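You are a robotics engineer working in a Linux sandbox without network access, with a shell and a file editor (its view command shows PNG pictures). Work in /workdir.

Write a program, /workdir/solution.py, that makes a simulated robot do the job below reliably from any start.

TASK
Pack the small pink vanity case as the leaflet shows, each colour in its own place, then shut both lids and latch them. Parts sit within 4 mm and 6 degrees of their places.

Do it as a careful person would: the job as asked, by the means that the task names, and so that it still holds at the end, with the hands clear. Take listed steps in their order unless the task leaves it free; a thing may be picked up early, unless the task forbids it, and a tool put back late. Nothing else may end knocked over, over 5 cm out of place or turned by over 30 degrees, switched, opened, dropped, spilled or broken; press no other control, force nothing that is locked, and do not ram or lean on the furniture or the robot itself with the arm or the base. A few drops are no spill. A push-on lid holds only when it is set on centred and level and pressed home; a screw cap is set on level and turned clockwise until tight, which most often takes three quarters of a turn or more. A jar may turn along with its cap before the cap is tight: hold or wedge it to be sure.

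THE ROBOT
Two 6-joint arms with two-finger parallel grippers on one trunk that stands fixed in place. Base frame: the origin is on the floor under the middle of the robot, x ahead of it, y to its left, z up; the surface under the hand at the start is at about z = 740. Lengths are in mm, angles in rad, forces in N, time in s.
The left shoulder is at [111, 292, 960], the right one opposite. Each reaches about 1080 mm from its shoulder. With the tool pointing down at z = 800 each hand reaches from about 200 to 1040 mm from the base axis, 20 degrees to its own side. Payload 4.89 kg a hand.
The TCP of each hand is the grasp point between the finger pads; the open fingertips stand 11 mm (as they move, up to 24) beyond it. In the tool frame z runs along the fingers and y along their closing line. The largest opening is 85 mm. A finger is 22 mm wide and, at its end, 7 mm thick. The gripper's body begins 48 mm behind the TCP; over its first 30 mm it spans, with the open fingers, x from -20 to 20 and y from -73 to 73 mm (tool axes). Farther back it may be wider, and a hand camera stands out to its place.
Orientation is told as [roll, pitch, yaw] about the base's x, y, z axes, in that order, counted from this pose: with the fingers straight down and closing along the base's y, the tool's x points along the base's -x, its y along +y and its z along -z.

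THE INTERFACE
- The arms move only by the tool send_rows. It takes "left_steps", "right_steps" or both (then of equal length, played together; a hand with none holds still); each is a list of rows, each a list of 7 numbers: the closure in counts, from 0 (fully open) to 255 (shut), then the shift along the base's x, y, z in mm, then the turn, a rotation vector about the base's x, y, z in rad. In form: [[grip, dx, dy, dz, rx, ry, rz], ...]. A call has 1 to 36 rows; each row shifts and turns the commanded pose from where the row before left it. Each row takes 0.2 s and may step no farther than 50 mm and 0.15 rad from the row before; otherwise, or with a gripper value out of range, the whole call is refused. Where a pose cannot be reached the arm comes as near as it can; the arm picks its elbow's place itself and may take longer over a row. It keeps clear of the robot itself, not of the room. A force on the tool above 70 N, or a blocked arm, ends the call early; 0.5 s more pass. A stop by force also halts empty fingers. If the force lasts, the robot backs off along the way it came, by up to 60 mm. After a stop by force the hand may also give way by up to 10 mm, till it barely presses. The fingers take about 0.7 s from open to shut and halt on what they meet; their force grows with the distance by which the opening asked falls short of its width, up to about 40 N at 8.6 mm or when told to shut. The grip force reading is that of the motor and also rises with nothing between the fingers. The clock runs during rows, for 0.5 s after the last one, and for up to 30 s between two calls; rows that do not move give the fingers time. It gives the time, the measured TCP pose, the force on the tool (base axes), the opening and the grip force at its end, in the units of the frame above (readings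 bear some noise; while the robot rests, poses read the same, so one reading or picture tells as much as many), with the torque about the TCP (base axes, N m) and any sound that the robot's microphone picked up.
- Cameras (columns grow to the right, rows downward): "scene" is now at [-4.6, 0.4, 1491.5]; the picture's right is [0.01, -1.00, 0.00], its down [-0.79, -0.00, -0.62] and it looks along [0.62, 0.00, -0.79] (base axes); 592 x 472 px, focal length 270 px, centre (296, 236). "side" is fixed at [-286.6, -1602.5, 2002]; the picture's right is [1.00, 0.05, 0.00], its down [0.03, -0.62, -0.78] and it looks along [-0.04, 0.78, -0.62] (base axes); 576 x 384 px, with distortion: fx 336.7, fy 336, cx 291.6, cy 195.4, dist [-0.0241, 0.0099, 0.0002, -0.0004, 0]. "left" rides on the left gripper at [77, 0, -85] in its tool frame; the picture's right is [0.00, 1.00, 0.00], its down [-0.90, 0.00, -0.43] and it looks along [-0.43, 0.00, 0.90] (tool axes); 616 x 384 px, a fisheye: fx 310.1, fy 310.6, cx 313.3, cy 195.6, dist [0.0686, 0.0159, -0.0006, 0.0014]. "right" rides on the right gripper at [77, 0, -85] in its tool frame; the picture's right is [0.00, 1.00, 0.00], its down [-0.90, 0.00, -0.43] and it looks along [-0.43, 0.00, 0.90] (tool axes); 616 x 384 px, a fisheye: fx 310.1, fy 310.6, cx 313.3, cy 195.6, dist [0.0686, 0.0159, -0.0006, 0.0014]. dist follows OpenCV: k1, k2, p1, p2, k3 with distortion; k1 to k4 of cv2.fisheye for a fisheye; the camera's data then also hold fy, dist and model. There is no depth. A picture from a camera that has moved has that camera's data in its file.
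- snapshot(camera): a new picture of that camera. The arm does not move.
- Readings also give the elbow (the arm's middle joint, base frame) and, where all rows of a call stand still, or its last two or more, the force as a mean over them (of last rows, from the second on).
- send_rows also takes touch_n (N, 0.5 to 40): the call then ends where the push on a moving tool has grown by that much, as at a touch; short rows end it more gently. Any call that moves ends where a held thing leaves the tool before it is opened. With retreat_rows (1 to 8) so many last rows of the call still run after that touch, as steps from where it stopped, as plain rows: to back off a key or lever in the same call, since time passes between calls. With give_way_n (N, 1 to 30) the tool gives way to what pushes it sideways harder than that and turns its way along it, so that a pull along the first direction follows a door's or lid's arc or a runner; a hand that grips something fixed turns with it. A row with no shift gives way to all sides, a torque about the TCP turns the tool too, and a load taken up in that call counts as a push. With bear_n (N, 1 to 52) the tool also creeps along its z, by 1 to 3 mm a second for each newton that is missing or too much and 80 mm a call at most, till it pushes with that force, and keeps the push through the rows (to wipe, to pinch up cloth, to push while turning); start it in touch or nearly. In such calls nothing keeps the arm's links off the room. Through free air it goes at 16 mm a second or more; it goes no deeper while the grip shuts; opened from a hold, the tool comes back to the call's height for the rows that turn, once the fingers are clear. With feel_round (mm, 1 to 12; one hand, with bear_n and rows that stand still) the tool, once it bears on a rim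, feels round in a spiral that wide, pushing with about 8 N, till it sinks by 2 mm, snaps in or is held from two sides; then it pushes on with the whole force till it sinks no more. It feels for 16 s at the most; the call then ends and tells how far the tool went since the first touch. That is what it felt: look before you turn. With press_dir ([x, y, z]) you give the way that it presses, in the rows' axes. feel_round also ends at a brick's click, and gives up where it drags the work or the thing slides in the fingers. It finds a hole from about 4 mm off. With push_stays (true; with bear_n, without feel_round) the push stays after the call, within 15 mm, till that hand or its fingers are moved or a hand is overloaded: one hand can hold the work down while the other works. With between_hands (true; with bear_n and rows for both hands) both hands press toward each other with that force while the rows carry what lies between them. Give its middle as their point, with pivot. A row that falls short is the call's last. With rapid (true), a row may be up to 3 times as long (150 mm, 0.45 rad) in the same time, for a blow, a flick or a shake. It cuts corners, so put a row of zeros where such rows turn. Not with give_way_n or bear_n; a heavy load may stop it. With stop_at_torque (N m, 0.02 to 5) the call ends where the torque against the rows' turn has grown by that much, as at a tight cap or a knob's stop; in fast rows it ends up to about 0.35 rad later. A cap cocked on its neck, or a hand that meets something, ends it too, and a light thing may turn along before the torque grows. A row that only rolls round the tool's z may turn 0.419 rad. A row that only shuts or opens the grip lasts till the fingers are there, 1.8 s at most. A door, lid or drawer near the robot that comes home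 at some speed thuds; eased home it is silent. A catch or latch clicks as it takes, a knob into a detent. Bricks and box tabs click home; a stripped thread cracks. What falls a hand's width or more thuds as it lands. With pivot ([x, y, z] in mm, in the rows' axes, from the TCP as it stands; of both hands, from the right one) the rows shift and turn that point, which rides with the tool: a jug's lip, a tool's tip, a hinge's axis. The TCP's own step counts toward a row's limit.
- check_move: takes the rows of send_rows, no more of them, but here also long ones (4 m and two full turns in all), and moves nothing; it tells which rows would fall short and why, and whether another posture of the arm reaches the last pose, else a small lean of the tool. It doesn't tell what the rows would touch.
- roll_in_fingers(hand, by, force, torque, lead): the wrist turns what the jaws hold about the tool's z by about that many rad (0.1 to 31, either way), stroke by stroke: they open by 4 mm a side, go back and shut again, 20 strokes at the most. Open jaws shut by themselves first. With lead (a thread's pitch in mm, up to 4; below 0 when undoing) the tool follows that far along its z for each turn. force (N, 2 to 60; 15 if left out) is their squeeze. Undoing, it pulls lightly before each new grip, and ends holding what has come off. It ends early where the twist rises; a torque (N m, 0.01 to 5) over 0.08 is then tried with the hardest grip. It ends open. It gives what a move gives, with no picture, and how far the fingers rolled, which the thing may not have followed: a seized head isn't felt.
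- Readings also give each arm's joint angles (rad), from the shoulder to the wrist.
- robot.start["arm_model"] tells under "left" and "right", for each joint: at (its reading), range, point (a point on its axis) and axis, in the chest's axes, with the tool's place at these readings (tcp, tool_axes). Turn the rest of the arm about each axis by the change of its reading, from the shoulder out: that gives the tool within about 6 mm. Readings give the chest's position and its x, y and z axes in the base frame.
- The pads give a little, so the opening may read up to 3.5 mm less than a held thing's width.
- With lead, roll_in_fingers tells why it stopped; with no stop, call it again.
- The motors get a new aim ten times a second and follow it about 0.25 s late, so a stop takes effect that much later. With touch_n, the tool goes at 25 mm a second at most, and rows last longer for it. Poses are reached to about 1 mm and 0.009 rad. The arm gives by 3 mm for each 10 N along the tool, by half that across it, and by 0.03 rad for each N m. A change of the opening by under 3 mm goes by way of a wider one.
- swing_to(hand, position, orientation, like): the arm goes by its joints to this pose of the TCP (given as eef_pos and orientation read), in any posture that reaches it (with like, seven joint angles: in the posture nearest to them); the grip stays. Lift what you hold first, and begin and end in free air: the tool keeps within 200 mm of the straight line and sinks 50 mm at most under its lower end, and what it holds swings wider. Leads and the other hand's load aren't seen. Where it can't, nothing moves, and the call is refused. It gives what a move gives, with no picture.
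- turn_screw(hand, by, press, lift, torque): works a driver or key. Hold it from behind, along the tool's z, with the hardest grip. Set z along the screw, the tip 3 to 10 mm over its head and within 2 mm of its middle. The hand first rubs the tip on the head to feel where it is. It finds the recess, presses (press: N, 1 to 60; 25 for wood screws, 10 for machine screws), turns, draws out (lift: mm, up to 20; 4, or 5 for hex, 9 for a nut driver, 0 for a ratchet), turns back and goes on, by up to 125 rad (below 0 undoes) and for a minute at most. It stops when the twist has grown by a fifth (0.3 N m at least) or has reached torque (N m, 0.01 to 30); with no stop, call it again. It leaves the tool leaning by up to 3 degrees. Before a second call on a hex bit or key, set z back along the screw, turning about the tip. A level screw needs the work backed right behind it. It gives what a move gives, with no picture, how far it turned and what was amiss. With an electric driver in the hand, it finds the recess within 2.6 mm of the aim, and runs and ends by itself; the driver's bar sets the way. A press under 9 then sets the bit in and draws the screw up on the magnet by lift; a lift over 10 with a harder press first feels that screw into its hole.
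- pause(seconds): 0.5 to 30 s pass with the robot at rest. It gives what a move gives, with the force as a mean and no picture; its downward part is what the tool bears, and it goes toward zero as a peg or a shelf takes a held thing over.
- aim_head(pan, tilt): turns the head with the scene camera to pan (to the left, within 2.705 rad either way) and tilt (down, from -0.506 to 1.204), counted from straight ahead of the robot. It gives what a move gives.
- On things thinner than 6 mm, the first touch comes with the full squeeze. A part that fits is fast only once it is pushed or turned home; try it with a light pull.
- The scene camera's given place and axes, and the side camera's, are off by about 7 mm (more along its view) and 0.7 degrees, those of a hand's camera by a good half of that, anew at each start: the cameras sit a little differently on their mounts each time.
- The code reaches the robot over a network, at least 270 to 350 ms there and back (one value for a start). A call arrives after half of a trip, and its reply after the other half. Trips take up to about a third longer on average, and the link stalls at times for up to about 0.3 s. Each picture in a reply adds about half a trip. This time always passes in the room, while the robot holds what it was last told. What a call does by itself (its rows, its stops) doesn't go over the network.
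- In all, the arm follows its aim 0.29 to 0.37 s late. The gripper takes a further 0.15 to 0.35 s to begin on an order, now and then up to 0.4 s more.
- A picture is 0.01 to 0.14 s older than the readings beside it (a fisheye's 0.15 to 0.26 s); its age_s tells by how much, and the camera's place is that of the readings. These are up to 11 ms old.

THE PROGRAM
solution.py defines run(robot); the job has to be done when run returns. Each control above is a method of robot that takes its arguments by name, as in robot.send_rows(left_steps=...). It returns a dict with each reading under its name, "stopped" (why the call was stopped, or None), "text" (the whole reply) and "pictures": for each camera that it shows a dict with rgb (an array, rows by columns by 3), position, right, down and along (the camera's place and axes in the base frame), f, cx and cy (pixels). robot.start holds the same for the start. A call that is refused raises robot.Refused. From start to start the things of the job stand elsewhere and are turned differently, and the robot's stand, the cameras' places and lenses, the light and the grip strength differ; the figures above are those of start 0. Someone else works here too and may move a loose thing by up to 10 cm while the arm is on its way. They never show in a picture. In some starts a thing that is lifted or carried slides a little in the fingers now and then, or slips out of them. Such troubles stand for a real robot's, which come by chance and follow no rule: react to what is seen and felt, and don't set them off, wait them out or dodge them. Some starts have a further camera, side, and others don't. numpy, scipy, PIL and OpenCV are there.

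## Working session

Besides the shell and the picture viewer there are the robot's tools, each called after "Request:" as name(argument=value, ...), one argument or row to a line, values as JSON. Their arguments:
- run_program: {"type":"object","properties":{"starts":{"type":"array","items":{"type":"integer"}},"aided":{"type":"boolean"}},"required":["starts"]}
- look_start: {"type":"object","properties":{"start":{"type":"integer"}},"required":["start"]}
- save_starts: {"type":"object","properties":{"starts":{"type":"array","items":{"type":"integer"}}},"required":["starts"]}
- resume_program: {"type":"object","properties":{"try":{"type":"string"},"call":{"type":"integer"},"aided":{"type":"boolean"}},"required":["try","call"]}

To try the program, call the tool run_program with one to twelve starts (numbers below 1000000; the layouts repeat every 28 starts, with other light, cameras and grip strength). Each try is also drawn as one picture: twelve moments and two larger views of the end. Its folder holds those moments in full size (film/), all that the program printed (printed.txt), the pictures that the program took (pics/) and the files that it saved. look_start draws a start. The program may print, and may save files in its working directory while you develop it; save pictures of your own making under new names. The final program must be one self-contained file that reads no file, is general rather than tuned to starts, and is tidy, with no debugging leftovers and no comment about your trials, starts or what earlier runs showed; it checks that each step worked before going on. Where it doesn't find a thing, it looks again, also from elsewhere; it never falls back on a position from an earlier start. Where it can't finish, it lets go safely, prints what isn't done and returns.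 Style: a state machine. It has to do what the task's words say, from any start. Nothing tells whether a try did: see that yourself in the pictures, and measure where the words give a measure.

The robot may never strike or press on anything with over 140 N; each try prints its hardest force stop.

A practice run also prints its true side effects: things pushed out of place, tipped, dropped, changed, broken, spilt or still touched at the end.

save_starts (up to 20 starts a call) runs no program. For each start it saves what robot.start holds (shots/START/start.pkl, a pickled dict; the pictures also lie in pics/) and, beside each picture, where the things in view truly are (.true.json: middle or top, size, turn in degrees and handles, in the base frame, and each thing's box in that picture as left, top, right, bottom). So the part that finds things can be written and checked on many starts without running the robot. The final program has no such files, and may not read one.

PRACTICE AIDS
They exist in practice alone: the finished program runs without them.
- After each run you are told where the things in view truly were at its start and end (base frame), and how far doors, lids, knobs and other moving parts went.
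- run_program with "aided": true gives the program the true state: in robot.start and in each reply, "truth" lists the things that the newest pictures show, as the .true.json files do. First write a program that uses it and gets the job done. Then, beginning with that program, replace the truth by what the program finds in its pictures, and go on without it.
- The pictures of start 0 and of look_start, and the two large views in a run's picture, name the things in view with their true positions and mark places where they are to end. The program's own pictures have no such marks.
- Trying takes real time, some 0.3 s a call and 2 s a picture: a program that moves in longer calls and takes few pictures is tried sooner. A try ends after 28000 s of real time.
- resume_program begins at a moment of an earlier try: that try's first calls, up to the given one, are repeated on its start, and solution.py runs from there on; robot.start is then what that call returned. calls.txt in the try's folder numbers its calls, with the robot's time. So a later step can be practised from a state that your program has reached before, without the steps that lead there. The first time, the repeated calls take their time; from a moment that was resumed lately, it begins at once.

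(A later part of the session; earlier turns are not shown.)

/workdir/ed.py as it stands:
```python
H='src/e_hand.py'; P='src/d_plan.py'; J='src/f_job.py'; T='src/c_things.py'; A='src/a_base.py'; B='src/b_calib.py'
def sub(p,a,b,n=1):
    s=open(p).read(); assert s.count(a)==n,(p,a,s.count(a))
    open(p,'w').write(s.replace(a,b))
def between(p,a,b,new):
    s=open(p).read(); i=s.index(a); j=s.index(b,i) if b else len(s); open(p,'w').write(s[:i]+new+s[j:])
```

Request:
run_program(
  starts=[166,167,168,169,170,171,172,173,174,175,176,177],
)

```text
start 166: the program ran to its end; ended at 947 s after 519 calls; force stops 0; side effects: none; picture: runs/053_start166/film.png
truly, at the start (base frame, mm): case divider middle [596.0, -367.0, 776.0], turned -90.0 degrees; case divider middle [634.0, -367.0, 776.0], turned -90.0 degrees; matte lip colour middle [506.0, 479.0, 776.0], turned -100.0 degrees; matte lip colour middle [354.0, 226.0, 782.0], turned 18.0 degrees; matte lip colour middle [384.0, 171.0, 782.0], turned -62.0 degrees; matte lip colour middle [406.0, 444.0, 776.0], turned 139.0 degrees; nail lacquer middle [321.0, 470.0, 776.0], turned -15.0 degrees; nail lacquer middle [476.0, 232.0, 782.0], turned 95.0 degrees; nail lacquer middle [710.0, 272.0, 776.0], turned -25.0 degrees; skin tint middle [635.0, 103.0, 782.0], turned 175.0 degrees; skin tint middle [327.0, 116.0, 782.0], turned 44.0 degrees; small lift-out tray middle [451.0, -408.0, 766.0], turned -178.0 degrees; wispy lash box middle [719.0, 407.0, 750.0], turned -135.0 degrees; cotton pad box middle [593.0, 296.0, 756.0], turned -90.0 degrees; brow palette middle [580.0, 178.0, 756.0], turned 90.0 degrees; hoop earring box middle [489.0, 379.0, 756.0], turned -19.0 degrees
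truly, at the end (base frame, mm): case divider middle [524.0, -44.0, 781.0], turned 90.0 degrees; case divider middle [443.0, -46.0, 781.0], turned 90.0 degrees; matte lip colour middle [564.0, 19.0, 787.0], turned -40.0 degrees; matte lip colour middle [564.0, -24.0, 787.0], turned 48.0 degrees; matte lip colour middle [563.0, -108.0, 787.0], turned 19.0 degrees; nail lacquer middle [482.0, 11.0, 787.0], turned -104.0 degrees; nail lacquer middle [482.0, -100.0, 787.0], turned 15.0 degrees; skin tint middle [402.0, -84.0, 787.0], turned -137.0 degrees; small lift-out tray middle [484.0, -44.0, 849.0], turned -90.0 degrees; wispy lash box middle [542.0, -1.0, 842.0], turned -90.0 degrees; cotton pad box middle [425.0, -87.0, 842.0], turned -89.0 degrees; brow palette middle [424.0, -1.0, 842.0], turned 90.0 degrees; hoop earring box middle [541.0, -88.0, 842.0], turned -90.0 degrees; vanity case plain lid middle [483.0, 13.0, 870.0], turned to -0.0 degrees (shut 0.0, open 135.0); vanity case handle lid middle [483.0, -101.0, 871.0], turned to -0.0 degrees (shut 0.0, open 135.0); vanity case front latch middle [408.0, -41.0, 887.0], turned to -0.0 degrees (shut 0.0, open 120.0)
truly, parts that move: vanity case plain lid turns from 0 (shut) to 135 (open) degrees: 135 at the start, -0 to 135 on the way, -0 at the end; vanity case handle lid turns from 0 (shut) to 135 (open) degrees: 135 at the start, -0 to 135 on the way, -0 at the end; vanity case rear latch turns from 0 (shut) to 120 (open) degrees: 120 at the start, -0 to 120 on the way, -0 at the end; vanity case front latch turns from 0 (shut) to 120 (open) degrees: 120 at the start, -0 to 120 on the way, -0 at the end
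The blue nail lacquer slipped out of the fingers and is looked for again.
The case is packed, shut and latched.

start 167: the program ran to its end; ended at 847 s after 448 calls; force stops 0; side effects: none; picture: runs/053_start167/film.png
truly, at the start (base frame, mm): case divider middle [596.0, -367.0, 776.0], turned -90.0 degrees; case divider middle [634.0, -367.0, 776.0], turned -90.0 degrees; matte lip colour middle [559.0, 234.0, 782.0], turned 150.0 degrees; matte lip colour middle [472.0, 228.0, 782.0], turned -125.0 degrees; matte lip colour middle [292.0, 158.0, 776.0], turned 142.0 degrees; matte lip colour middle [407.0, 234.0, 782.0], turned -27.0 degrees; nail lacquer middle [628.0, 98.0, 782.0], turned 109.0 degrees; nail lacquer middle [386.0, 494.0, 776.0], turned -23.0 degrees; nail lacquer middle [298.0, 262.0, 776.0], turned 59.0 degrees; skin tint middle [449.0, 476.0, 776.0], turned -61.0 degrees; skin tint middle [628.0, 199.0, 782.0], turned 151.0 degrees; small lift-out tray middle [427.0, -434.0, 766.0], turned -63.0 degrees; wispy lash box middle [588.0, 458.0, 750.0], turned -171.0 degrees; cotton pad box middle [558.0, 312.0, 756.0], turned -46.0 degrees; brow palette middle [735.0, 315.0, 750.0], turned 24.0 degrees; hoop earring box middle [437.0, 363.0, 756.0], turned 165.0 degrees
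truly, at the end (base frame, mm): case divider middle [523.0, -43.0, 781.0], turned 91.0 degrees; case divider middle [444.0, -43.0, 781.0], turned 90.0 degrees; matte lip colour middle [565.0, 20.0, 787.0], turned -120.0 degrees; matte lip colour middle [565.0, -23.0, 787.0], turned -125.0 degrees; matte lip colour middle [564.0, -106.0, 787.0], turned -102.0 degrees; nail lacquer middle [483.0, 12.0, 787.0], turned -10.0 degrees; nail lacquer middle [483.0, -44.0, 787.0], turned -53.0 degrees; nail lacquer middle [483.0, -100.0, 787.0], turned -31.0 degrees; skin tint middle [401.0, -4.0, 787.0], turned -91.0 degrees; skin tint middle [403.0, -84.0, 787.0], turned 137.0 degrees; small lift-out tray middle [484.0, -44.0, 849.0], turned 90.0 degrees; wispy lash box middle [541.0, -1.0, 842.0], turned 90.0 degrees; cotton pad box middle [426.0, -87.0, 842.0], turned -90.0 degrees; brow palette middle [426.0, -1.0, 842.0], turned 90.0 degrees; hoop earring box middle [541.0, -84.0, 842.0], turned 90.0 degrees; vanity case plain lid middle [483.0, 13.0, 870.0], turned to -0.0 degrees (shut 0.0, open 135.0)
truly, parts that move: vanity case plain lid turns from 0 (shut) to 135 (open) degrees: -0 at the start, -0 to -0 on the way, -0 at the end
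The case is packed, shut and latched.

start 168: the program ran to its end; ended at 995 s after 525 calls; force stops 0; side effects: none; picture: runs/053_start168/film.png
truly, at the start (base frame, mm): case divider middle [646.0, -367.0, 776.0], turned -90.0 degrees; case divider middle [684.0, -367.0, 776.0], turned -90.0 degrees; matte lip colour middle [565.0, 168.0, 782.0], turned -179.0 degrees; matte lip colour middle [520.0, 482.0, 776.0], turned 51.0 degrees; matte lip colour middle [585.0, 230.0, 782.0], turned -17.0 degrees; matte lip colour middle [619.0, 164.0, 782.0], turned 158.0 degrees; nail lacquer middle [365.0, 138.0, 782.0], turned 94.0 degrees; nail lacquer middle [438.0, 164.0, 782.0], turned -16.0 degrees; nail lacquer middle [633.0, 353.0, 782.0], turned -172.0 degrees; skin tint middle [465.0, 287.0, 782.0], turned -5.0 degrees; skin tint middle [496.0, 460.0, 758.0], turned 179.0 degrees; small lift-out tray middle [508.0, -386.0, 766.0], turned 89.0 degrees; wispy lash box middle [827.0, 234.0, 750.0], turned -156.0 degrees; cotton pad box middle [715.0, 236.0, 755.0], turned 83.0 degrees; brow palette middle [421.0, 481.0, 750.0], turned -82.0 degrees; hoop earring box middle [637.0, 434.0, 754.0], turned -153.0 degrees
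truly, at the end (base frame, mm): case divider middle [573.0, -44.0, 781.0], turned 90.0 degrees; case divider middle [493.0, -44.0, 781.0], turned 90.0 degrees; matte lip colour middle [614.0, -24.0, 787.0], turned 20.0 degrees; matte lip colour middle [613.0, -65.0, 787.0], turned -17.0 degrees; nail lacquer middle [533.0, -101.0, 787.0], turned 99.0 degrees; skin tint middle [452.0, -5.0, 787.0], turned -5.0 degrees; skin tint middle [452.0, -85.0, 787.0], turned -145.0 degrees; small lift-out tray middle [534.0, -45.0, 849.0], turned 90.0 degrees; wispy lash box middle [591.0, -3.0, 842.0], turned -90.0 degrees; cotton pad box middle [477.0, -88.0, 842.0], turned -90.0 degrees; brow palette middle [475.0, -2.0, 842.0], turned -90.0 degrees; hoop earring box middle [591.0, -87.0, 842.0], turned -90.0 degrees; vanity case plain lid middle [533.0, 13.0, 870.0], turned to -0.0 degrees (shut 0.0, open 135.0); vanity case handle lid middle [533.0, -101.0, 871.0], turned to -0.0 degrees (shut 0.0, open 135.0); vanity case front latch middle [458.0, -41.0, 887.0], turned to -0.0 degrees (shut 0.0, open 120.0); vanity case rear latch middle [608.0, -41.0, 887.0], turned to -0.0 degrees (shut 0.0, open 120.0)
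truly, parts that move: vanity case plain lid turns from 0 (shut) to 135 (open) degrees: -0 at the start, -0 to -0 on the way, -0 at the end; vanity case handle lid turns from 0 (shut) to 135 (open) degrees: -0 at the start, -0 to -0 on the way, -0 at the end; vanity case front latch turns from 0 (shut) to 120 (open) degrees: -0 at the start, -0 to -0 on the way, -0 at the end; vanity case rear latch turns from 0 (shut) to 120 (open) degrees: -0 at the start, -0 to -0 on the way, -0 at the end
The brown skin tint slipped out of the fingers and is looked for again.
The case is packed, shut and latched.

start 169: the program ran to its end; ended at 927 s after 487 calls; force stops 0; side effects: none; picture: runs/053_start169/film.png
truly, at the start (base frame, mm): case divider middle [596.0, -367.0, 776.0], turned -90.0 degrees; case divider middle [634.0, -367.0, 776.0], turned -90.0 degrees; matte lip colour middle [632.0, 425.0, 776.0], turned -81.0 degrees; matte lip colour middle [475.0, 315.0, 782.0], turned 157.0 degrees; matte lip colour middle [620.0, 273.0, 782.0], turned 59.0 degrees; matte lip colour middle [699.0, 346.0, 751.0], turned 91.0 degrees; nail lacquer middle [536.0, 288.0, 782.0], turned 166.0 degrees; nail lacquer middle [587.0, 326.0, 782.0], turned -65.0 degrees; nail lacquer middle [531.0, 449.0, 776.0], turned 134.0 degrees; skin tint middle [463.0, 458.0, 776.0], turned -150.0 degrees; skin tint middle [320.0, 264.0, 782.0], turned -137.0 degrees; small lift-out tray middle [413.0, -456.0, 766.0], turned -13.0 degrees; wispy lash box middle [348.0, 486.0, 750.0], turned 20.0 degrees; cotton pad box middle [774.0, 222.0, 750.0], turned 83.0 degrees; brow palette middle [593.0, 219.0, 756.0], turned -90.0 degrees; hoop earring box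 middle [483.0, 221.0, 756.0], turned -90.0 degrees
truly, at the end (base frame, mm): case divider middle [443.0, -44.0, 781.0], turned 90.0 degrees; case divider middle [523.0, -44.0, 781.0], turned 90.0 degrees; matte lip colour middle [564.0, 17.0, 787.0], turned -6.0 degrees; matte lip colour middle [564.0, -24.0, 787.0], turned 157.0 degrees; matte lip colour middle [565.0, -66.0, 787.0], turned 59.0 degrees; matte lip colour middle [563.0, -109.0, 787.0], turned -107.0 degrees; nail lacquer middle [482.0, 12.0, 787.0], turned -105.0 degrees; nail lacquer middle [483.0, -44.0, 787.0], turned -65.0 degrees; nail lacquer middle [483.0, -102.0, 787.0], turned 29.0 degrees; skin tint middle [402.0, -5.0, 787.0], turned 180.0 degrees; small lift-out tray middle [482.0, -44.0, 849.0], turned 90.0 degrees; wispy lash box middle [540.0, -2.0, 842.0], turned -90.0 degrees; cotton pad box middle [425.0, -88.0, 842.0], turned 90.0 degrees; brow palette middle [425.0, -3.0, 842.0], turned -90.0 degrees; hoop earring box middle [540.0, -87.0, 842.0], turned -90.0 degrees; vanity case plain lid middle [483.0, 13.0, 870.0], turned to -0.0 degrees (shut 0.0, open 135.0)
truly, parts that move: vanity case plain lid turns from 0 (shut) to 135 (open) degrees: -0 at the start, -0 to -0 on the way, -0 at the end
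The case is packed, shut and latched.

start 170: the program ran to its end; ended at 868 s after 453 calls; force stops 0; side effects: none; picture: runs/053_start170/film.png
truly, at the start (base frame, mm): case divider middle [696.0, -417.0, 776.0], turned -90.0 degrees; case divider middle [734.0, -417.0, 776.0], turned -90.0 degrees; matte lip colour middle [392.0, 208.0, 776.0], turned 172.0 degrees; matte lip colour middle [518.0, 207.0, 782.0], turned -159.0 degrees; matte lip colour middle [431.0, 310.0, 782.0], turned -7.0 degrees; matte lip colour middle [575.0, 402.0, 776.0], turned 176.0 degrees; nail lacquer middle [417.0, 408.0, 776.0], turned 67.0 degrees; nail lacquer middle [747.0, 242.0, 782.0], turned 177.0 degrees; nail lacquer middle [396.0, -20.0, 776.0], turned -10.0 degrees; skin tint middle [819.0, 233.0, 776.0], turned 84.0 degrees; skin tint middle [433.0, 151.0, 782.0], turned -137.0 degrees; small lift-out tray middle [521.0, -458.0, 766.0], turned -180.0 degrees; wispy lash box middle [726.0, 394.0, 753.0], turned -41.0 degrees; cotton pad box middle [668.0, 157.0, 756.0], turned -142.0 degrees; brow palette middle [512.0, 423.0, 750.0], turned 8.0 degrees; hoop earring box middle [562.0, 137.0, 756.0], turned 57.0 degrees
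truly, at the end (base frame, mm): case divider middle [623.0, -96.0, 781.0], turned 90.0 degrees; case divider middle [543.0, -95.0, 781.0], turned 90.0 degrees; matte lip colour middle [664.0, -33.0, 787.0], turned -82.0 degrees; matte lip colour middle [663.0, -75.0, 787.0], turned -144.0 degrees; matte lip colour middle [664.0, -116.0, 787.0], turned -7.0 degrees; matte lip colour middle [665.0, -157.0, 787.0], turned 71.0 degrees; nail lacquer middle [584.0, -39.0, 787.0], turned 142.0 degrees; nail lacquer middle [583.0, -150.0, 787.0], turned -70.0 degrees; skin tint middle [501.0, -136.0, 787.0], turned -122.0 degrees; small lift-out tray middle [583.0, -95.0, 849.0], turned -90.0 degrees; wispy lash box middle [641.0, -53.0, 842.0], turned -90.0 degrees; cotton pad box middle [525.0, -138.0, 842.0], turned -90.0 degrees; brow palette middle [525.0, -53.0, 842.0], turned -90.0 degrees; hoop earring box middle [639.0, -137.0, 842.0], turned 90.0 degrees; vanity case plain lid middle [583.0, -37.0, 870.0], turned to -0.0 degrees (shut 0.0, open 135.0); vanity case handle lid middle [583.0, -151.0, 871.0], turned to -0.0 degrees (shut 0.0, open 135.0)
truly, parts that move: vanity case plain lid turns from 0 (shut) to 135 (open) degrees: -0 at the start, -0 to -0 on the way, -0 at the end; vanity case handle lid turns from 0 (shut) to 135 (open) degrees: -0 at the start, -0 to -0 on the way, -0 at the end
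The case is packed, shut and latched.

start 171: the program ran to its end; ended at 864 s after 470 calls; force stops 0; side effects: none; picture: runs/053_start171/film.png
truly, at the start (base frame, mm): case divider middle [696.0, -367.0, 776.0], turned -90.0 degrees; case divider middle [734.0, -367.0, 776.0], turned -90.0 degrees; matte lip colour middle [561.0, 162.0, 782.0], turned 4.0 degrees; matte lip colour middle [394.0, 57.0, 776.0], turned 69.0 degrees; matte lip colour middle [430.0, 16.0, 782.0], turned -67.0 degrees; matte lip colour middle [425.0, 337.0, 782.0], turned 127.0 degrees; nail lacquer middle [424.0, 129.0, 782.0], turned 59.0 degrees; nail lacquer middle [553.0, 462.0, 776.0], turned -16.0 degrees; nail lacquer middle [509.0, 248.0, 782.0], turned -14.0 degrees; skin tint middle [509.0, 375.0, 782.0], turned -16.0 degrees; skin tint middle [586.0, 319.0, 782.0], turned 25.0 degrees; small lift-out tray middle [542.0, -448.0, 766.0], turned 1.0 degrees; wispy lash box middle [745.0, 379.0, 756.0], turned -106.0 degrees; cotton pad box middle [693.0, 296.0, 756.0], turned -90.0 degrees; brow palette middle [726.0, 200.0, 756.0], turned 163.0 degrees; hoop earring box middle [700.0, 468.0, 750.0], turned -71.0 degrees
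truly, at the end (base frame, mm): case divider middle [543.0, -43.0, 781.0], turned 90.0 degrees; case divider middle [623.0, -43.0, 781.0], turned 90.0 degrees; matte lip colour middle [663.0, -24.0, 787.0], turned 101.0 degrees; matte lip colour middle [665.0, -65.0, 787.0], turned -67.0 degrees; matte lip colour middle [663.0, -108.0, 787.0], turned 14.0 degrees; nail lacquer middle [582.0, 12.0, 787.0], turned 118.0 degrees; nail lacquer middle [582.0, -44.0, 787.0], turned -31.0 degrees; nail lacquer middle [582.0, -100.0, 787.0], turned -104.0 degrees; skin tint middle [502.0, -4.0, 787.0], turned -39.0 degrees; skin tint middle [502.0, -84.0, 787.0], turned 25.0 degrees; small lift-out tray middle [583.0, -44.0, 849.0], turned 90.0 degrees; wispy lash box middle [640.0, -1.0, 842.0], turned -90.0 degrees; cotton pad box middle [526.0, -86.0, 842.0], turned -90.0 degrees; brow palette middle [527.0, -1.0, 842.0], turned -90.0 degrees; hoop earring box middle [641.0, -86.0, 842.0], turned -90.0 degrees; vanity case handle lid middle [583.0, -100.0, 871.0], turned to -0.0 degrees (shut 0.0, open 135.0)
truly, parts that move: vanity case plain lid turns from 0 (shut) to 135 (open) degrees: 135 at the start, -0 to 135 on the way, -0 at the end; vanity case handle lid turns from 0 (shut) to 135 (open) degrees: 135 at the start, -0 to 135 on the way, -0 at the end; vanity case front latch turns from 0 (shut) to 120 (open) degrees: 120 at the start, -0 to 120 on the way, -0 at the end; vanity case rear latch turns from 0 (shut) to 120 (open) degrees: 120 at the start, -0 to 120 on the way, -0 at the end
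The case is packed, shut and latched.

start 172: the program ran to its end; ended at 883 s after 461 calls; force stops 0; side effects: none; picture: runs/053_start172/film.png
truly, at the start (base frame, mm): case divider middle [546.0, -367.0, 776.0], turned -90.0 degrees; case divider middle [584.0, -367.0, 776.0], turned -90.0 degrees; matte lip colour middle [245.0, 177.0, 776.0], turned 171.0 degrees; matte lip colour middle [272.0, 111.0, 782.0], turned 116.0 degrees; matte lip colour middle [333.0, 205.0, 782.0], turned -69.0 degrees; matte lip colour middle [241.0, 400.0, 776.0], turned -115.0 degrees; nail lacquer middle [603.0, 470.0, 776.0], turned 123.0 degrees; nail lacquer middle [597.0, 118.0, 782.0], turned 7.0 degrees; nail lacquer middle [358.0, 262.0, 782.0], turned -54.0 degrees; skin tint middle [659.0, 198.0, 776.0], turned 26.0 degrees; skin tint middle [451.0, 184.0, 782.0], turned 175.0 degrees; small lift-out tray middle [381.0, -334.0, 766.0], turned -177.0 degrees; wispy lash box middle [449.0, 451.0, 753.0], turned -169.0 degrees; cotton pad box middle [567.0, 293.0, 756.0], turned -36.0 degrees; brow palette middle [323.0, 413.0, 755.0], turned -104.0 degrees; hoop earring box middle [435.0, 254.0, 756.0], turned -5.0 degrees
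truly, at the end (base frame, mm): case divider middle [473.0, -44.0, 781.0], turned 90.0 degrees; case divider middle [393.0, -44.0, 781.0], turned 90.0 degrees; matte lip colour middle [514.0, 18.0, 787.0], turned 50.0 degrees; matte lip colour middle [514.0, -25.0, 787.0], turned 101.0 degrees; matte lip colour middle [514.0, -66.0, 787.0], turned -11.0 degrees; matte lip colour middle [513.0, -107.0, 787.0], turned 4.0 degrees; nail lacquer middle [432.0, 13.0, 787.0], turned -165.0 degrees; nail lacquer middle [433.0, -101.0, 787.0], turned -144.0 degrees; small lift-out tray middle [433.0, -45.0, 849.0], turned -90.0 degrees; wispy lash box middle [491.0, -2.0, 842.0], turned 90.0 degrees; cotton pad box middle [375.0, -87.0, 842.0], turned -90.0 degrees; brow palette middle [376.0, -1.0, 842.0], turned -90.0 degrees; hoop earring box middle [490.0, -87.0, 842.0], turned 90.0 degrees; vanity case plain lid middle [433.0, 13.0, 870.0], turned to -0.0 degrees (shut 0.0, open 135.0); vanity case handle lid middle [433.0, -100.0, 871.0], turned to -0.0 degrees (shut 0.0, open 135.0); vanity case front latch middle [358.0, -40.0, 887.0], turned to -0.0 degrees (shut 0.0, open 120.0)
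truly, parts that move: vanity case plain lid turns from 0 (shut) to 135 (open) degrees: 135 at the start, -0 to 135 on the way, -0 at the end; vanity case handle lid turns from 0 (shut) to 135 (open) degrees: 135 at the start, -0 to 135 on the way, -0 at the end; vanity case rear latch turns from 0 (shut) to 120 (open) degrees: 120 at the start, -0 to 120 on the way, -0 at the end; vanity case front latch turns from 0 (shut) to 120 (open) degrees: 120 at the start, -0 to 120 on the way, -0 at the end
The case is packed, shut and latched.

start 173: the program ran to its end; ended at 935 s after 496 calls; force stops 0; side effects: none; picture: runs/053_start173/film.png
truly, at the start (base frame, mm): case divider middle [646.0, -467.0, 776.0], turned -90.0 degrees; case divider middle [684.0, -467.0, 776.0], turned -90.0 degrees; matte lip colour middle [341.0, 218.0, 776.0], turned 51.0 degrees; matte lip colour middle [519.0, 261.0, 782.0], turned -91.0 degrees; matte lip colour middle [496.0, 370.0, 776.0], turned -24.0 degrees; matte lip colour middle [694.0, 354.0, 751.0], turned -1.0 degrees; nail lacquer middle [729.0, 190.0, 776.0], turned 172.0 degrees; nail lacquer middle [373.0, 323.0, 776.0], turned 155.0 degrees; nail lacquer middle [369.0, 53.0, 782.0], turned -2.0 degrees; skin tint middle [388.0, 399.0, 776.0], turned 117.0 degrees; skin tint middle [798.0, 180.0, 776.0], turned -50.0 degrees; small lift-out tray middle [488.0, -467.0, 766.0], turned -90.0 degrees; wispy lash box middle [612.0, 307.0, 756.0], turned -56.0 degrees; cotton pad box middle [619.0, 210.0, 756.0], turned 100.0 degrees; brow palette middle [598.0, 117.0, 756.0], turned 89.0 degrees; hoop earring box middle [474.0, 117.0, 756.0], turned 168.0 degrees
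truly, at the end (base frame, mm): case divider middle [573.0, -144.0, 781.0], turned 90.0 degrees; case divider middle [493.0, -144.0, 781.0], turned 90.0 degrees; matte lip colour middle [615.0, -81.0, 787.0], turned 156.0 degrees; matte lip colour middle [614.0, -123.0, 787.0], turned -99.0 degrees; matte lip colour middle [614.0, -165.0, 787.0], turned -36.0 degrees; nail lacquer middle [534.0, -200.0, 787.0], turned -53.0 degrees; skin tint middle [453.0, -184.0, 787.0], turned -35.0 degrees; small lift-out tray middle [533.0, -145.0, 849.0], turned -90.0 degrees; wispy lash box middle [589.0, -103.0, 842.0], turned -90.0 degrees; cotton pad box middle [475.0, -187.0, 842.0], turned 89.0 degrees; brow palette middle [475.0, -101.0, 842.0], turned 90.0 degrees; hoop earring box middle [592.0, -187.0, 842.0], turned -90.0 degrees; vanity case handle lid middle [533.0, -201.0, 871.0], turned to -0.0 degrees (shut 0.0, open 135.0); vanity case plain lid middle [533.0, -87.0, 870.0], turned to -0.0 degrees (shut 0.0, open 135.0); vanity case front latch middle [458.0, -141.0, 887.0], turned to -0.0 degrees (shut 0.0, open 120.0); vanity case rear latch middle [608.0, -141.0, 887.0], turned to -0.0 degrees (shut 0.0, open 120.0)
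truly, parts that move: vanity case handle lid turns from 0 (shut) to 135 (open) degrees: -0 at the start, -0 to -0 on the way, -0 at the end; vanity case plain lid turns from 0 (shut) to 135 (open) degrees: -0 at the start, -0 to -0 on the way, -0 at the end; vanity case front latch turns from 0 (shut) to 120 (open) degrees: -0 at the start, -0 to -0 on the way, -0 at the end; vanity case rear latch turns from 0 (shut) to 120 (open) degrees: -0 at the start, -0 to -0 on the way, -0 at the end
The case is packed, shut and latched.

start 174: the program ran to its end; ended at 821 s after 449 calls; force stops 0; side effects: none; picture: runs/053_start174/film.png
truly, at the start (base frame, mm): case divider middle [746.0, -317.0, 776.0], turned -90.0 degrees; case divider middle [784.0, -317.0, 776.0], turned -90.0 degrees; matte lip colour middle [516.0, 557.0, 776.0], turned 130.0 degrees; matte lip colour middle [504.0, 371.0, 782.0], turned 12.0 degrees; matte lip colour middle [443.0, 243.0, 776.0], turned 167.0 degrees; matte lip colour middle [477.0, 495.0, 776.0], turned -137.0 degrees; nail lacquer middle [601.0, 524.0, 776.0], turned -14.0 degrees; nail lacquer middle [440.0, 366.0, 776.0], turned -130.0 degrees; nail lacquer middle [547.0, 399.0, 782.0], turned -173.0 degrees; skin tint middle [484.0, 430.0, 782.0], turned 38.0 degrees; skin tint middle [481.0, 304.0, 782.0], turned -48.0 degrees; small lift-out tray middle [636.0, -363.0, 766.0], turned -180.0 degrees; wispy lash box middle [790.0, 466.0, 755.0], turned 103.0 degrees; cotton pad box middle [633.0, 423.0, 756.0], turned 94.0 degrees; brow palette middle [743.0, 269.0, 756.0], turned -90.0 degrees; hoop earring box middle [589.0, 243.0, 756.0], turned 52.0 degrees
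truly, at the end (base frame, mm): case divider middle [673.0, 5.0, 781.0], turned 90.0 degrees; case divider middle [593.0, 5.0, 781.0], turned 90.0 degrees; matte lip colour middle [714.0, -15.0, 787.0], turned 167.0 degrees; matte lip colour middle [713.0, -59.0, 787.0], turned 103.0 degrees; nail lacquer middle [633.0, 62.0, 787.0], turned 46.0 degrees; nail lacquer middle [634.0, 5.0, 787.0], turned -145.0 degrees; nail lacquer middle [632.0, -51.0, 787.0], turned 82.0 degrees; skin tint middle [551.0, 45.0, 787.0], turned 22.0 degrees; skin tint middle [552.0, -34.0, 787.0], turned -48.0 degrees; small lift-out tray middle [634.0, 5.0, 849.0], turned -90.0 degrees; wispy lash box middle [691.0, 48.0, 842.0], turned 90.0 degrees; cotton pad box middle [577.0, -37.0, 842.0], turned 90.0 degrees; brow palette middle [575.0, 49.0, 842.0], turned -90.0 degrees; hoop earring box middle [691.0, -37.0, 842.0], turned 90.0 degrees; vanity case plain lid middle [633.0, 63.0, 870.0], turned to -0.0 degrees (shut 0.0, open 135.0); vanity case handle lid middle [633.0, -51.0, 871.0], turned to -0.0 degrees (shut 0.0, open 135.0)
truly, parts that move: vanity case plain lid turns from 0 (shut) to 135 (open) degrees: -0 at the start, -0 to -0 on the way, -0 at the end; vanity case handle lid turns from 0 (shut) to 135 (open) degrees: -0 at the start, -0 to -0 on the way, -0 at the end
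The case is packed, shut and latched.

start 175: the program ran to its end; ended at 1068 s after 560 calls; force stops 0; side effects: none; picture: runs/053_start175/film.png
truly, at the start (base frame, mm): case divider middle [596.0, -417.0, 776.0], turned -90.0 degrees; case divider middle [634.0, -417.0, 776.0], turned -90.0 degrees; matte lip colour middle [633.0, 245.0, 782.0], turned -34.0 degrees; matte lip colour middle [326.0, 238.0, 782.0], turned 153.0 degrees; matte lip colour middle [325.0, -142.0, 782.0], turned -88.0 degrees; matte lip colour middle [575.0, 167.0, 782.0], turned -47.0 degrees; nail lacquer middle [288.0, 143.0, 776.0], turned -126.0 degrees; nail lacquer middle [413.0, 219.0, 782.0], turned -174.0 degrees; nail lacquer middle [448.0, 460.0, 776.0], turned -139.0 degrees; skin tint middle [500.0, 261.0, 782.0], turned -157.0 degrees; skin tint middle [521.0, 125.0, 782.0], turned 179.0 degrees; small lift-out tray middle [394.0, -436.0, 766.0], turned -13.0 degrees; wispy lash box middle [633.0, 398.0, 753.0], turned 146.0 degrees; cotton pad box middle [568.0, 280.0, 756.0], turned -6.0 degrees; brow palette middle [785.0, 131.0, 750.0], turned -104.0 degrees; hoop earring box middle [336.0, 387.0, 753.0], turned 127.0 degrees
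truly, at the end (base frame, mm): case divider middle [523.0, -94.0, 781.0], turned -90.0 degrees; case divider middle [443.0, -95.0, 781.0], turned -90.0 degrees; matte lip colour middle [565.0, -74.0, 787.0], turned 168.0 degrees; matte lip colour middle [564.0, -116.0, 787.0], turned -88.0 degrees; nail lacquer middle [482.0, -38.0, 787.0], turned -11.0 degrees; nail lacquer middle [482.0, -152.0, 787.0], turned 103.0 degrees; skin tint middle [401.0, -54.0, 787.0], turned -157.0 degrees; small lift-out tray middle [483.0, -95.0, 849.0], turned 90.0 degrees; wispy lash box middle [540.0, -52.0, 842.0], turned 90.0 degrees; cotton pad box middle [424.0, -137.0, 842.0], turned -90.0 degrees; brow palette middle [426.0, -52.0, 842.0], turned -90.0 degrees; hoop earring box middle [540.0, -137.0, 842.0], turned 90.0 degrees; vanity case plain lid middle [483.0, -37.0, 870.0], turned to -0.0 degrees (shut 0.0, open 135.0); vanity case handle lid middle [483.0, -151.0, 871.0], turned to -0.0 degrees (shut 0.0, open 135.0); vanity case front latch middle [408.0, -90.0, 887.0], turned to -0.0 degrees (shut 0.0, open 120.0); vanity case rear latch middle [558.0, -91.0, 887.0], turned to -0.0 degrees (shut 0.0, open 120.0)
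truly, parts that move: vanity case plain lid turns from 0 (shut) to 135 (open) degrees: -0 at the start, -0 to -0 on the way, -0 at the end; vanity case handle lid turns from 0 (shut) to 135 (open) degrees: -0 at the start, -0 to -0 on the way, -0 at the end; vanity case front latch turns from 0 (shut) to 120 (open) degrees: -0 at the start, -0 to -0 on the way, -0 at the end; vanity case rear latch turns from 0 (shut) to 120 (open) degrees: -0 at the start, -0 to -0 on the way, -0 at the end
The front divider slipped out of the fingers and is looked for again.
The blue nail lacquer slipped out of the fingers and is looked for again.
The tray slipped out of the fingers and is looked for again.
The case is packed, shut and latched.

start 176: the program ran to its end; ended at 926 s after 498 calls; force stops 0; side effects: none; picture: runs/053_start176/film.png
truly, at the start (base frame, mm): case divider middle [696.0, -367.0, 776.0], turned -90.0 degrees; case divider middle [734.0, -367.0, 776.0], turned -90.0 degrees; matte lip colour middle [495.0, 298.0, 782.0], turned -128.0 degrees; matte lip colour middle [534.0, 357.0, 782.0], turned 166.0 degrees; matte lip colour middle [425.0, 458.0, 776.0], turned -164.0 degrees; matte lip colour middle [657.0, 307.0, 782.0], turned 99.0 degrees; nail lacquer middle [652.0, 436.0, 776.0], turned -69.0 degrees; nail lacquer middle [586.0, 164.0, 782.0], turned 7.0 degrees; nail lacquer middle [712.0, 307.0, 782.0], turned -135.0 degrees; skin tint middle [588.0, 453.0, 776.0], turned -124.0 degrees; skin tint middle [494.0, 431.0, 776.0], turned -173.0 degrees; small lift-out tray middle [493.0, -348.0, 766.0], turned -8.0 degrees; wispy lash box middle [628.0, 362.0, 756.0], turned -86.0 degrees; cotton pad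 box middle [873.0, 382.0, 750.0], turned 160.0 degrees; brow palette middle [725.0, 243.0, 756.0], turned -96.0 degrees; hoop earring box middle [420.0, 324.0, 756.0], turned 99.0 degrees
truly, at the end (base frame, mm): case divider middle [543.0, -46.0, 781.0], turned 90.0 degrees; case divider middle [623.0, -45.0, 781.0], turned 90.0 degrees; matte lip colour middle [664.0, 17.0, 787.0], turned -37.0 degrees; matte lip colour middle [664.0, -24.0, 787.0], turned 151.0 degrees; matte lip colour middle [663.0, -67.0, 787.0], turned 169.0 degrees; matte lip colour middle [664.0, -108.0, 787.0], turned 8.0 degrees; nail lacquer middle [583.0, 10.0, 787.0], turned 6.0 degrees; nail lacquer middle [584.0, -101.0, 787.0], turned 135.0 degrees; skin tint middle [502.0, -6.0, 787.0], turned -138.0 degrees; skin tint middle [503.0, -86.0, 787.0], turned 172.0 degrees; small lift-out tray middle [583.0, -44.0, 849.0], turned 90.0 degrees; wispy lash box middle [640.0, -2.0, 842.0], turned -90.0 degrees; cotton pad box middle [526.0, -89.0, 842.0], turned 90.0 degrees; brow palette middle [527.0, -3.0, 842.0], turned -90.0 degrees; hoop earring box middle [641.0, -89.0, 842.0], turned 90.0 degrees; vanity case plain lid middle [583.0, 13.0, 870.0], turned to -0.0 degrees (shut 0.0, open 135.0)
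truly, parts that move: vanity case plain lid turns from 0 (shut) to 135 (open) degrees: -0 at the start, -0 to -0 on the way, -0 at the end
The case is packed, shut and latched.

start 177: the program ran to its end; ended at 989 s after 492 calls; force stops 0; side effects: none; picture: runs/053_start177/film.png
truly, at the start (base frame, mm): case divider middle [596.0, -317.0, 776.0], turned -90.0 degrees; case divider middle [634.0, -317.0, 776.0], turned -90.0 degrees; matte lip colour middle [331.0, 257.0, 782.0], turned 166.0 degrees; matte lip colour middle [520.0, 378.0, 782.0], turned 9.0 degrees; matte lip colour middle [294.0, 340.0, 776.0], turned 104.0 degrees; matte lip colour middle [338.0, 505.0, 776.0], turned -171.0 degrees; nail lacquer middle [442.0, 538.0, 776.0], turned 142.0 degrees; nail lacquer middle [388.0, 489.0, 776.0], turned -1.0 degrees; nail lacquer middle [374.0, 234.0, 782.0], turned -170.0 degrees; skin tint middle [475.0, 350.0, 782.0], turned -90.0 degrees; skin tint middle [716.0, 361.0, 758.0], turned 84.0 degrees; small lift-out tray middle [417.0, -275.0, 766.0], turned 81.0 degrees; wispy lash box middle [738.0, 274.0, 750.0], turned 36.0 degrees; cotton pad box middle [624.0, 492.0, 750.0], turned -88.0 degrees; brow palette middle [595.0, 316.0, 756.0], turned 0.0 degrees; hoop earring box middle [437.0, 291.0, 756.0], turned 94.0 degrees
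truly, at the end (base frame, mm): case divider middle [523.0, 5.0, 781.0], turned 90.0 degrees; case divider middle [443.0, 5.0, 781.0], turned 90.0 degrees; matte lip colour middle [563.0, 69.0, 787.0], turned -89.0 degrees; matte lip colour middle [564.0, 26.0, 787.0], turned -6.0 degrees; matte lip colour middle [563.0, -16.0, 787.0], turned -46.0 degrees; matte lip colour middle [564.0, -58.0, 787.0], turned -27.0 degrees; nail lacquer middle [483.0, 62.0, 787.0], turned -158.0 degrees; nail lacquer middle [484.0, 5.0, 787.0], turned -31.0 degrees; nail lacquer middle [483.0, -51.0, 787.0], turned -155.0 degrees; skin tint middle [401.0, 45.0, 787.0], turned -105.0 degrees; skin tint middle [402.0, -33.0, 787.0], turned -75.0 degrees; small lift-out tray middle [482.0, 6.0, 849.0], turned 90.0 degrees; wispy lash box middle [540.0, 48.0, 842.0], turned 90.0 degrees; cotton pad box middle [424.0, -37.0, 842.0], turned -90.0 degrees; brow palette middle [424.0, 48.0, 842.0], turned -90.0 degrees; hoop earring box middle [540.0, -37.0, 842.0], turned 90.0 degrees
The case is packed, shut and latched.
```

```bash
cd /workdir; python chk.py 053
```

```text
053_start166 inspections 3 searches: ['left 405.4s after 7 calls']
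053_start167 inspections 3 searches: []
053_start168 inspections 3 searches: ['left 537.7s after 8 calls', 'left 802.8s after 6 calls']
053_start169 inspections 3 searches: []
053_start170 inspections 3 searches: []
053_start171 inspections 3 searches: []
053_start172 inspections 3 searches: []
053_start173 inspections 3 searches: ['left 782.5s after 8 calls']
053_start174 inspections 3 searches: []
053_start175 inspections 4 searches: ['left 455.1s after 7 calls', 'right 678.5s after 6 calls', 'left 907.1s after 8 calls']
053_start176 inspections 4 searches: []
053_start177 inspections 3 searches: []
```

View /workdir/v/a.png

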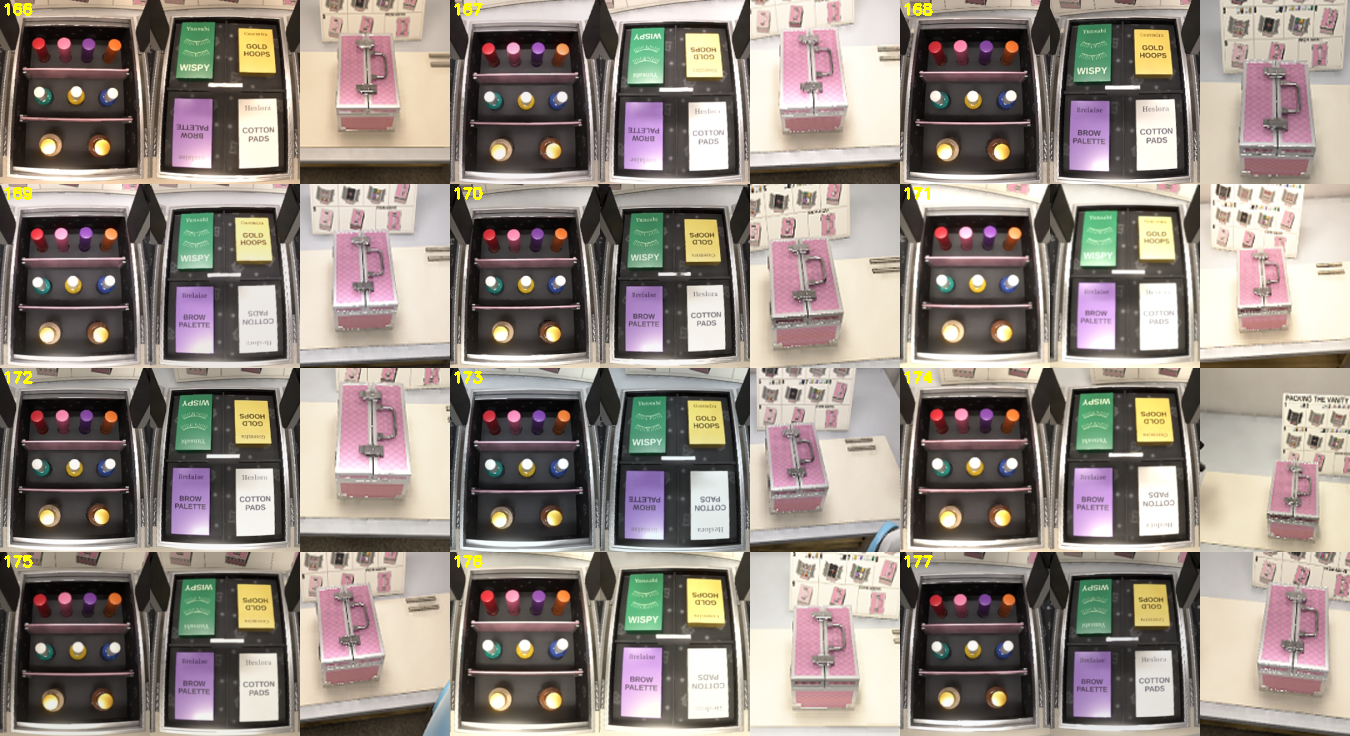

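```bash
cd /workdir; ls v | head -80; ls start0 start0/pics; ls shots | head -40; cat shots/0/pics/000_scene.true.json | head -c 5000
```

```text
a.png
b.png
f28.pkl
f29.pkl
f30.pkl
f31.pkl
f32.pkl
f33.pkl
f34.pkl
f35.pkl
f36.pkl
f37.pkl
f38.pkl
f39.pkl
leaf.pkl
s019.txt
s28.png
s29.png
s30.png
s31.png
s32.png
s33.png
s34.png
s35.png
s36.png
s37.png
s38.png
s39.png
start0:
pics

start0/pics:
000_left.json
000_left.png
000_right.json
000_right.png
000_scene.json
000_scene.png
000_side.json
000_side.png
0
1
10
11
12
13
14
15
16
17
18
19
2
20
21
22
23
24
25
26
27
3
4
5
6
7
8
9
{"time_s": 0.0, "things": [{"name": "case divider", "centre": [646.0, -367.0, 776.0], "size": [178.0, 3.0, 60.0], "yaw": -90.0, "tilt": 2, "foot_top_z": [746.0, 806.0], "box": [375, 209, 427, 222]}, {"name": "case divider", "centre": [684.0, -367.0, 776.0], "size": [178.0, 3.0, 60.0], "yaw": -90.0, "tilt": 2, "foot_top_z": [746.0, 806.0], "box": [374, 202, 424, 214]}, {"name": "matte lip colour", "centre": [565.0, 168.0, 782.0], "size": [22.0, 22.0, 72.0], "yaw": -179.0, "tilt": 0, "foot_top_z": [746.0, 818.0], "box": [245, 221, 252, 238]}, {"name": "matte lip colour", "centre": [520.0, 482.0, 776.0], "size": [22.0, 22.0, 72.0], "yaw": 51.0, "tilt": 0, "foot_top_z": [740.0, 812.0], "box": [148, 231, 162, 246]}, {"name": "matte lip colour", "centre": [585.0, 230.0, 782.0], "size": [22.0, 22.0, 72.0], "yaw": -17.0, "tilt": 0, "foot_top_z": [746.0, 818.0], "box": [228, 216, 238, 234]}, {"name": "matte lip colour", "centre": [619.0, 164.0, 782.0], "size": [22.0, 22.0, 72.0], "yaw": 158.0, "tilt": 0, "foot_top_z": [746.0, 818.0], "box": [249, 209, 253, 222]}, {"name": "nail lacquer", "centre": [365.0, 138.0, 782.0], "size": [29.0, 29.0, 72.0], "yaw": 94.0, "tilt": 0, "foot_top_z": [746.0, 818.0], "box": [247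, 274, 258, 292]}, {"name": "nail lacquer", "centre": [438.0, 164.0, 782.0], "size": [29.0, 29.0, 72.0], "yaw": -16.0, "tilt": 0, "foot_top_z": [746.0, 818.0], "box": [242, 253, 253, 271]}, {"name": "nail lacquer", "centre": [633.0, 353.0, 782.0], "size": [29.0, 29.0, 72.0], "yaw": -172.0, "tilt": 0, "foot_top_z": [746.0, 818.0], "box": [196, 206, 207, 224]}, {"name": "skin tint", "centre": [465.0, 287.0, 782.0], "size": [36.0, 36.0, 73.0], "yaw": -5.0, "tilt": 0, "foot_top_z": [746.0, 819.0], "box": [203, 244, 218, 264]}, {"name": "skin tint", "centre": [496.0, 460.0, 758.0], "size": [36.0, 36.0, 73.0], "yaw": 179.0, "tilt": 90, "foot_top_z": [735.0, 782.0], "box": [149, 244, 175, 255]}, {"name": "small lift-out tray", "centre": [508.0, -386.0, 766.0], "size": [175.0, 234.0, 40.0], "yaw": 89.0, "tilt": 0, "foot_top_z": [746.0, 786.0], "box": [381, 221, 452, 283]}, {"name": "wispy lash box", "centre": [827.0, 234.0, 750.0], "size": [52.0, 90.0, 20.0], "yaw": -156.0, "tilt": 0, "foot_top_z": [740.0, 760.0], "box": [230, 177, 255, 194]}, {"name": "cotton pad box", "centre": [715.0, 236.0, 755.0], "size": [52.0, 90.0, 20.0], "yaw": 83.0, "tilt": 6, "foot_top_z": [740.0, 770.0], "box": [228, 195, 248, 214]}, {"name": "brow palette", "centre": [421.0, 481.0, 750.0], "size": [52.0, 90.0, 20.0], "yaw": -82.0, "tilt": 0, "foot_top_z": [740.0, 760.0], "box": [136, 256, 161, 285]}, {"name": "hoop earring box", "centre": [637.0, 434.0, 754.0], "size": [52.0, 70.0, 20.0], "yaw": -153.0, "tilt": 5, "foot_top_z": [740.0, 767.0], "box": [170, 210, 193, 229]}]}
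```

View /workdir/start0/pics/000_scene.png

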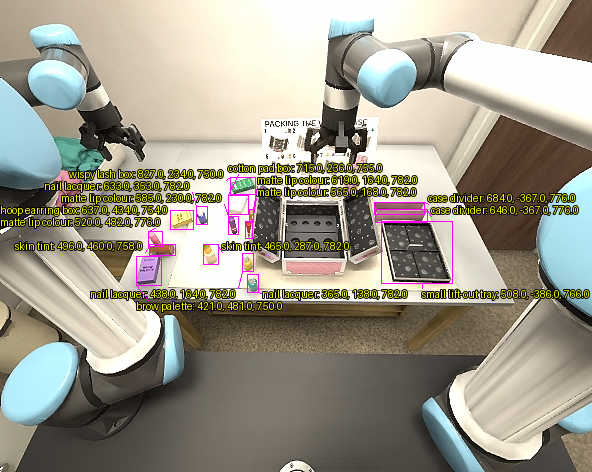

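```bash
cd /workdir; ls runs | head -30; for d in runs/001* runs/002* runs/003*; do echo $d; ls $d $d/pics | head -40; done; cat e1.py | head -40
```

```text
002_start1
004_start0
005_start0
006_start0
007_start0
008_start0
009_start0
010_start0
010_start15
010_start28
011_start0
012_start0
013_start0
014_start28
014_start29
014_start30
014_start31
014_start32
014_start33
014_start34
014_start35
014_start36
014_start37
014_start38
014_start39
015_start40
015_start46
016_start0
017_start41
017_start44
runs/001*
runs/002_start1
runs/002_start1:
pics

runs/002_start1/pics:
000_scene.png
runs/003*
from ed import *
sub(J,'''        gaps = {other: Room(''','''        if thing.kind == "box" and over_case(thing) and thing.frame.axes[2, 2] > 0.85 and self.may_try("drag", 4):
            return self.drag
        gaps = {other: Room(''')
sub(J,'''    def approach(self):''','''    def drag(self):
        """Lays the shut fingertips on a box that lies astray over the case, and draws it toward its place."""
        hand, thing = self.hand, self.thing
        top = tool_at(thing.frame.origin + Z * (fingertip(0) + thing.half[2]))
        way = np.clip(thing.place.origin - thing.frame.origin, (-20, -70, 0), (20, 70, 0))
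        hand.grip(wait=False)
        if not self.travel(top.shifted(40 * Z)):
            if hand.move(top.shifted(-6 * Z), step=2, touch_n=2.5):
                hand.move(hand.aim.shifted(way), step=1.5, bear_n=3)
                dev("dragged", hand.tool.origin, hand.force)
                hand.aim = hand.tool
            hand.move(hand.aim.shifted(60 * Z), step=15)
            dev("after", hand.tool.origin - hand.aim.origin)
        self.inspected = False
        return self.search

    def approach(self):''')ls: cannot access 'runs/001*': No such file or directory
ls: cannot access 'runs/001*/pics': No such file or directory
ls: cannot access 'runs/003*': No such file or directory
ls: cannot access 'runs/003*/pics': No such file or directory
```

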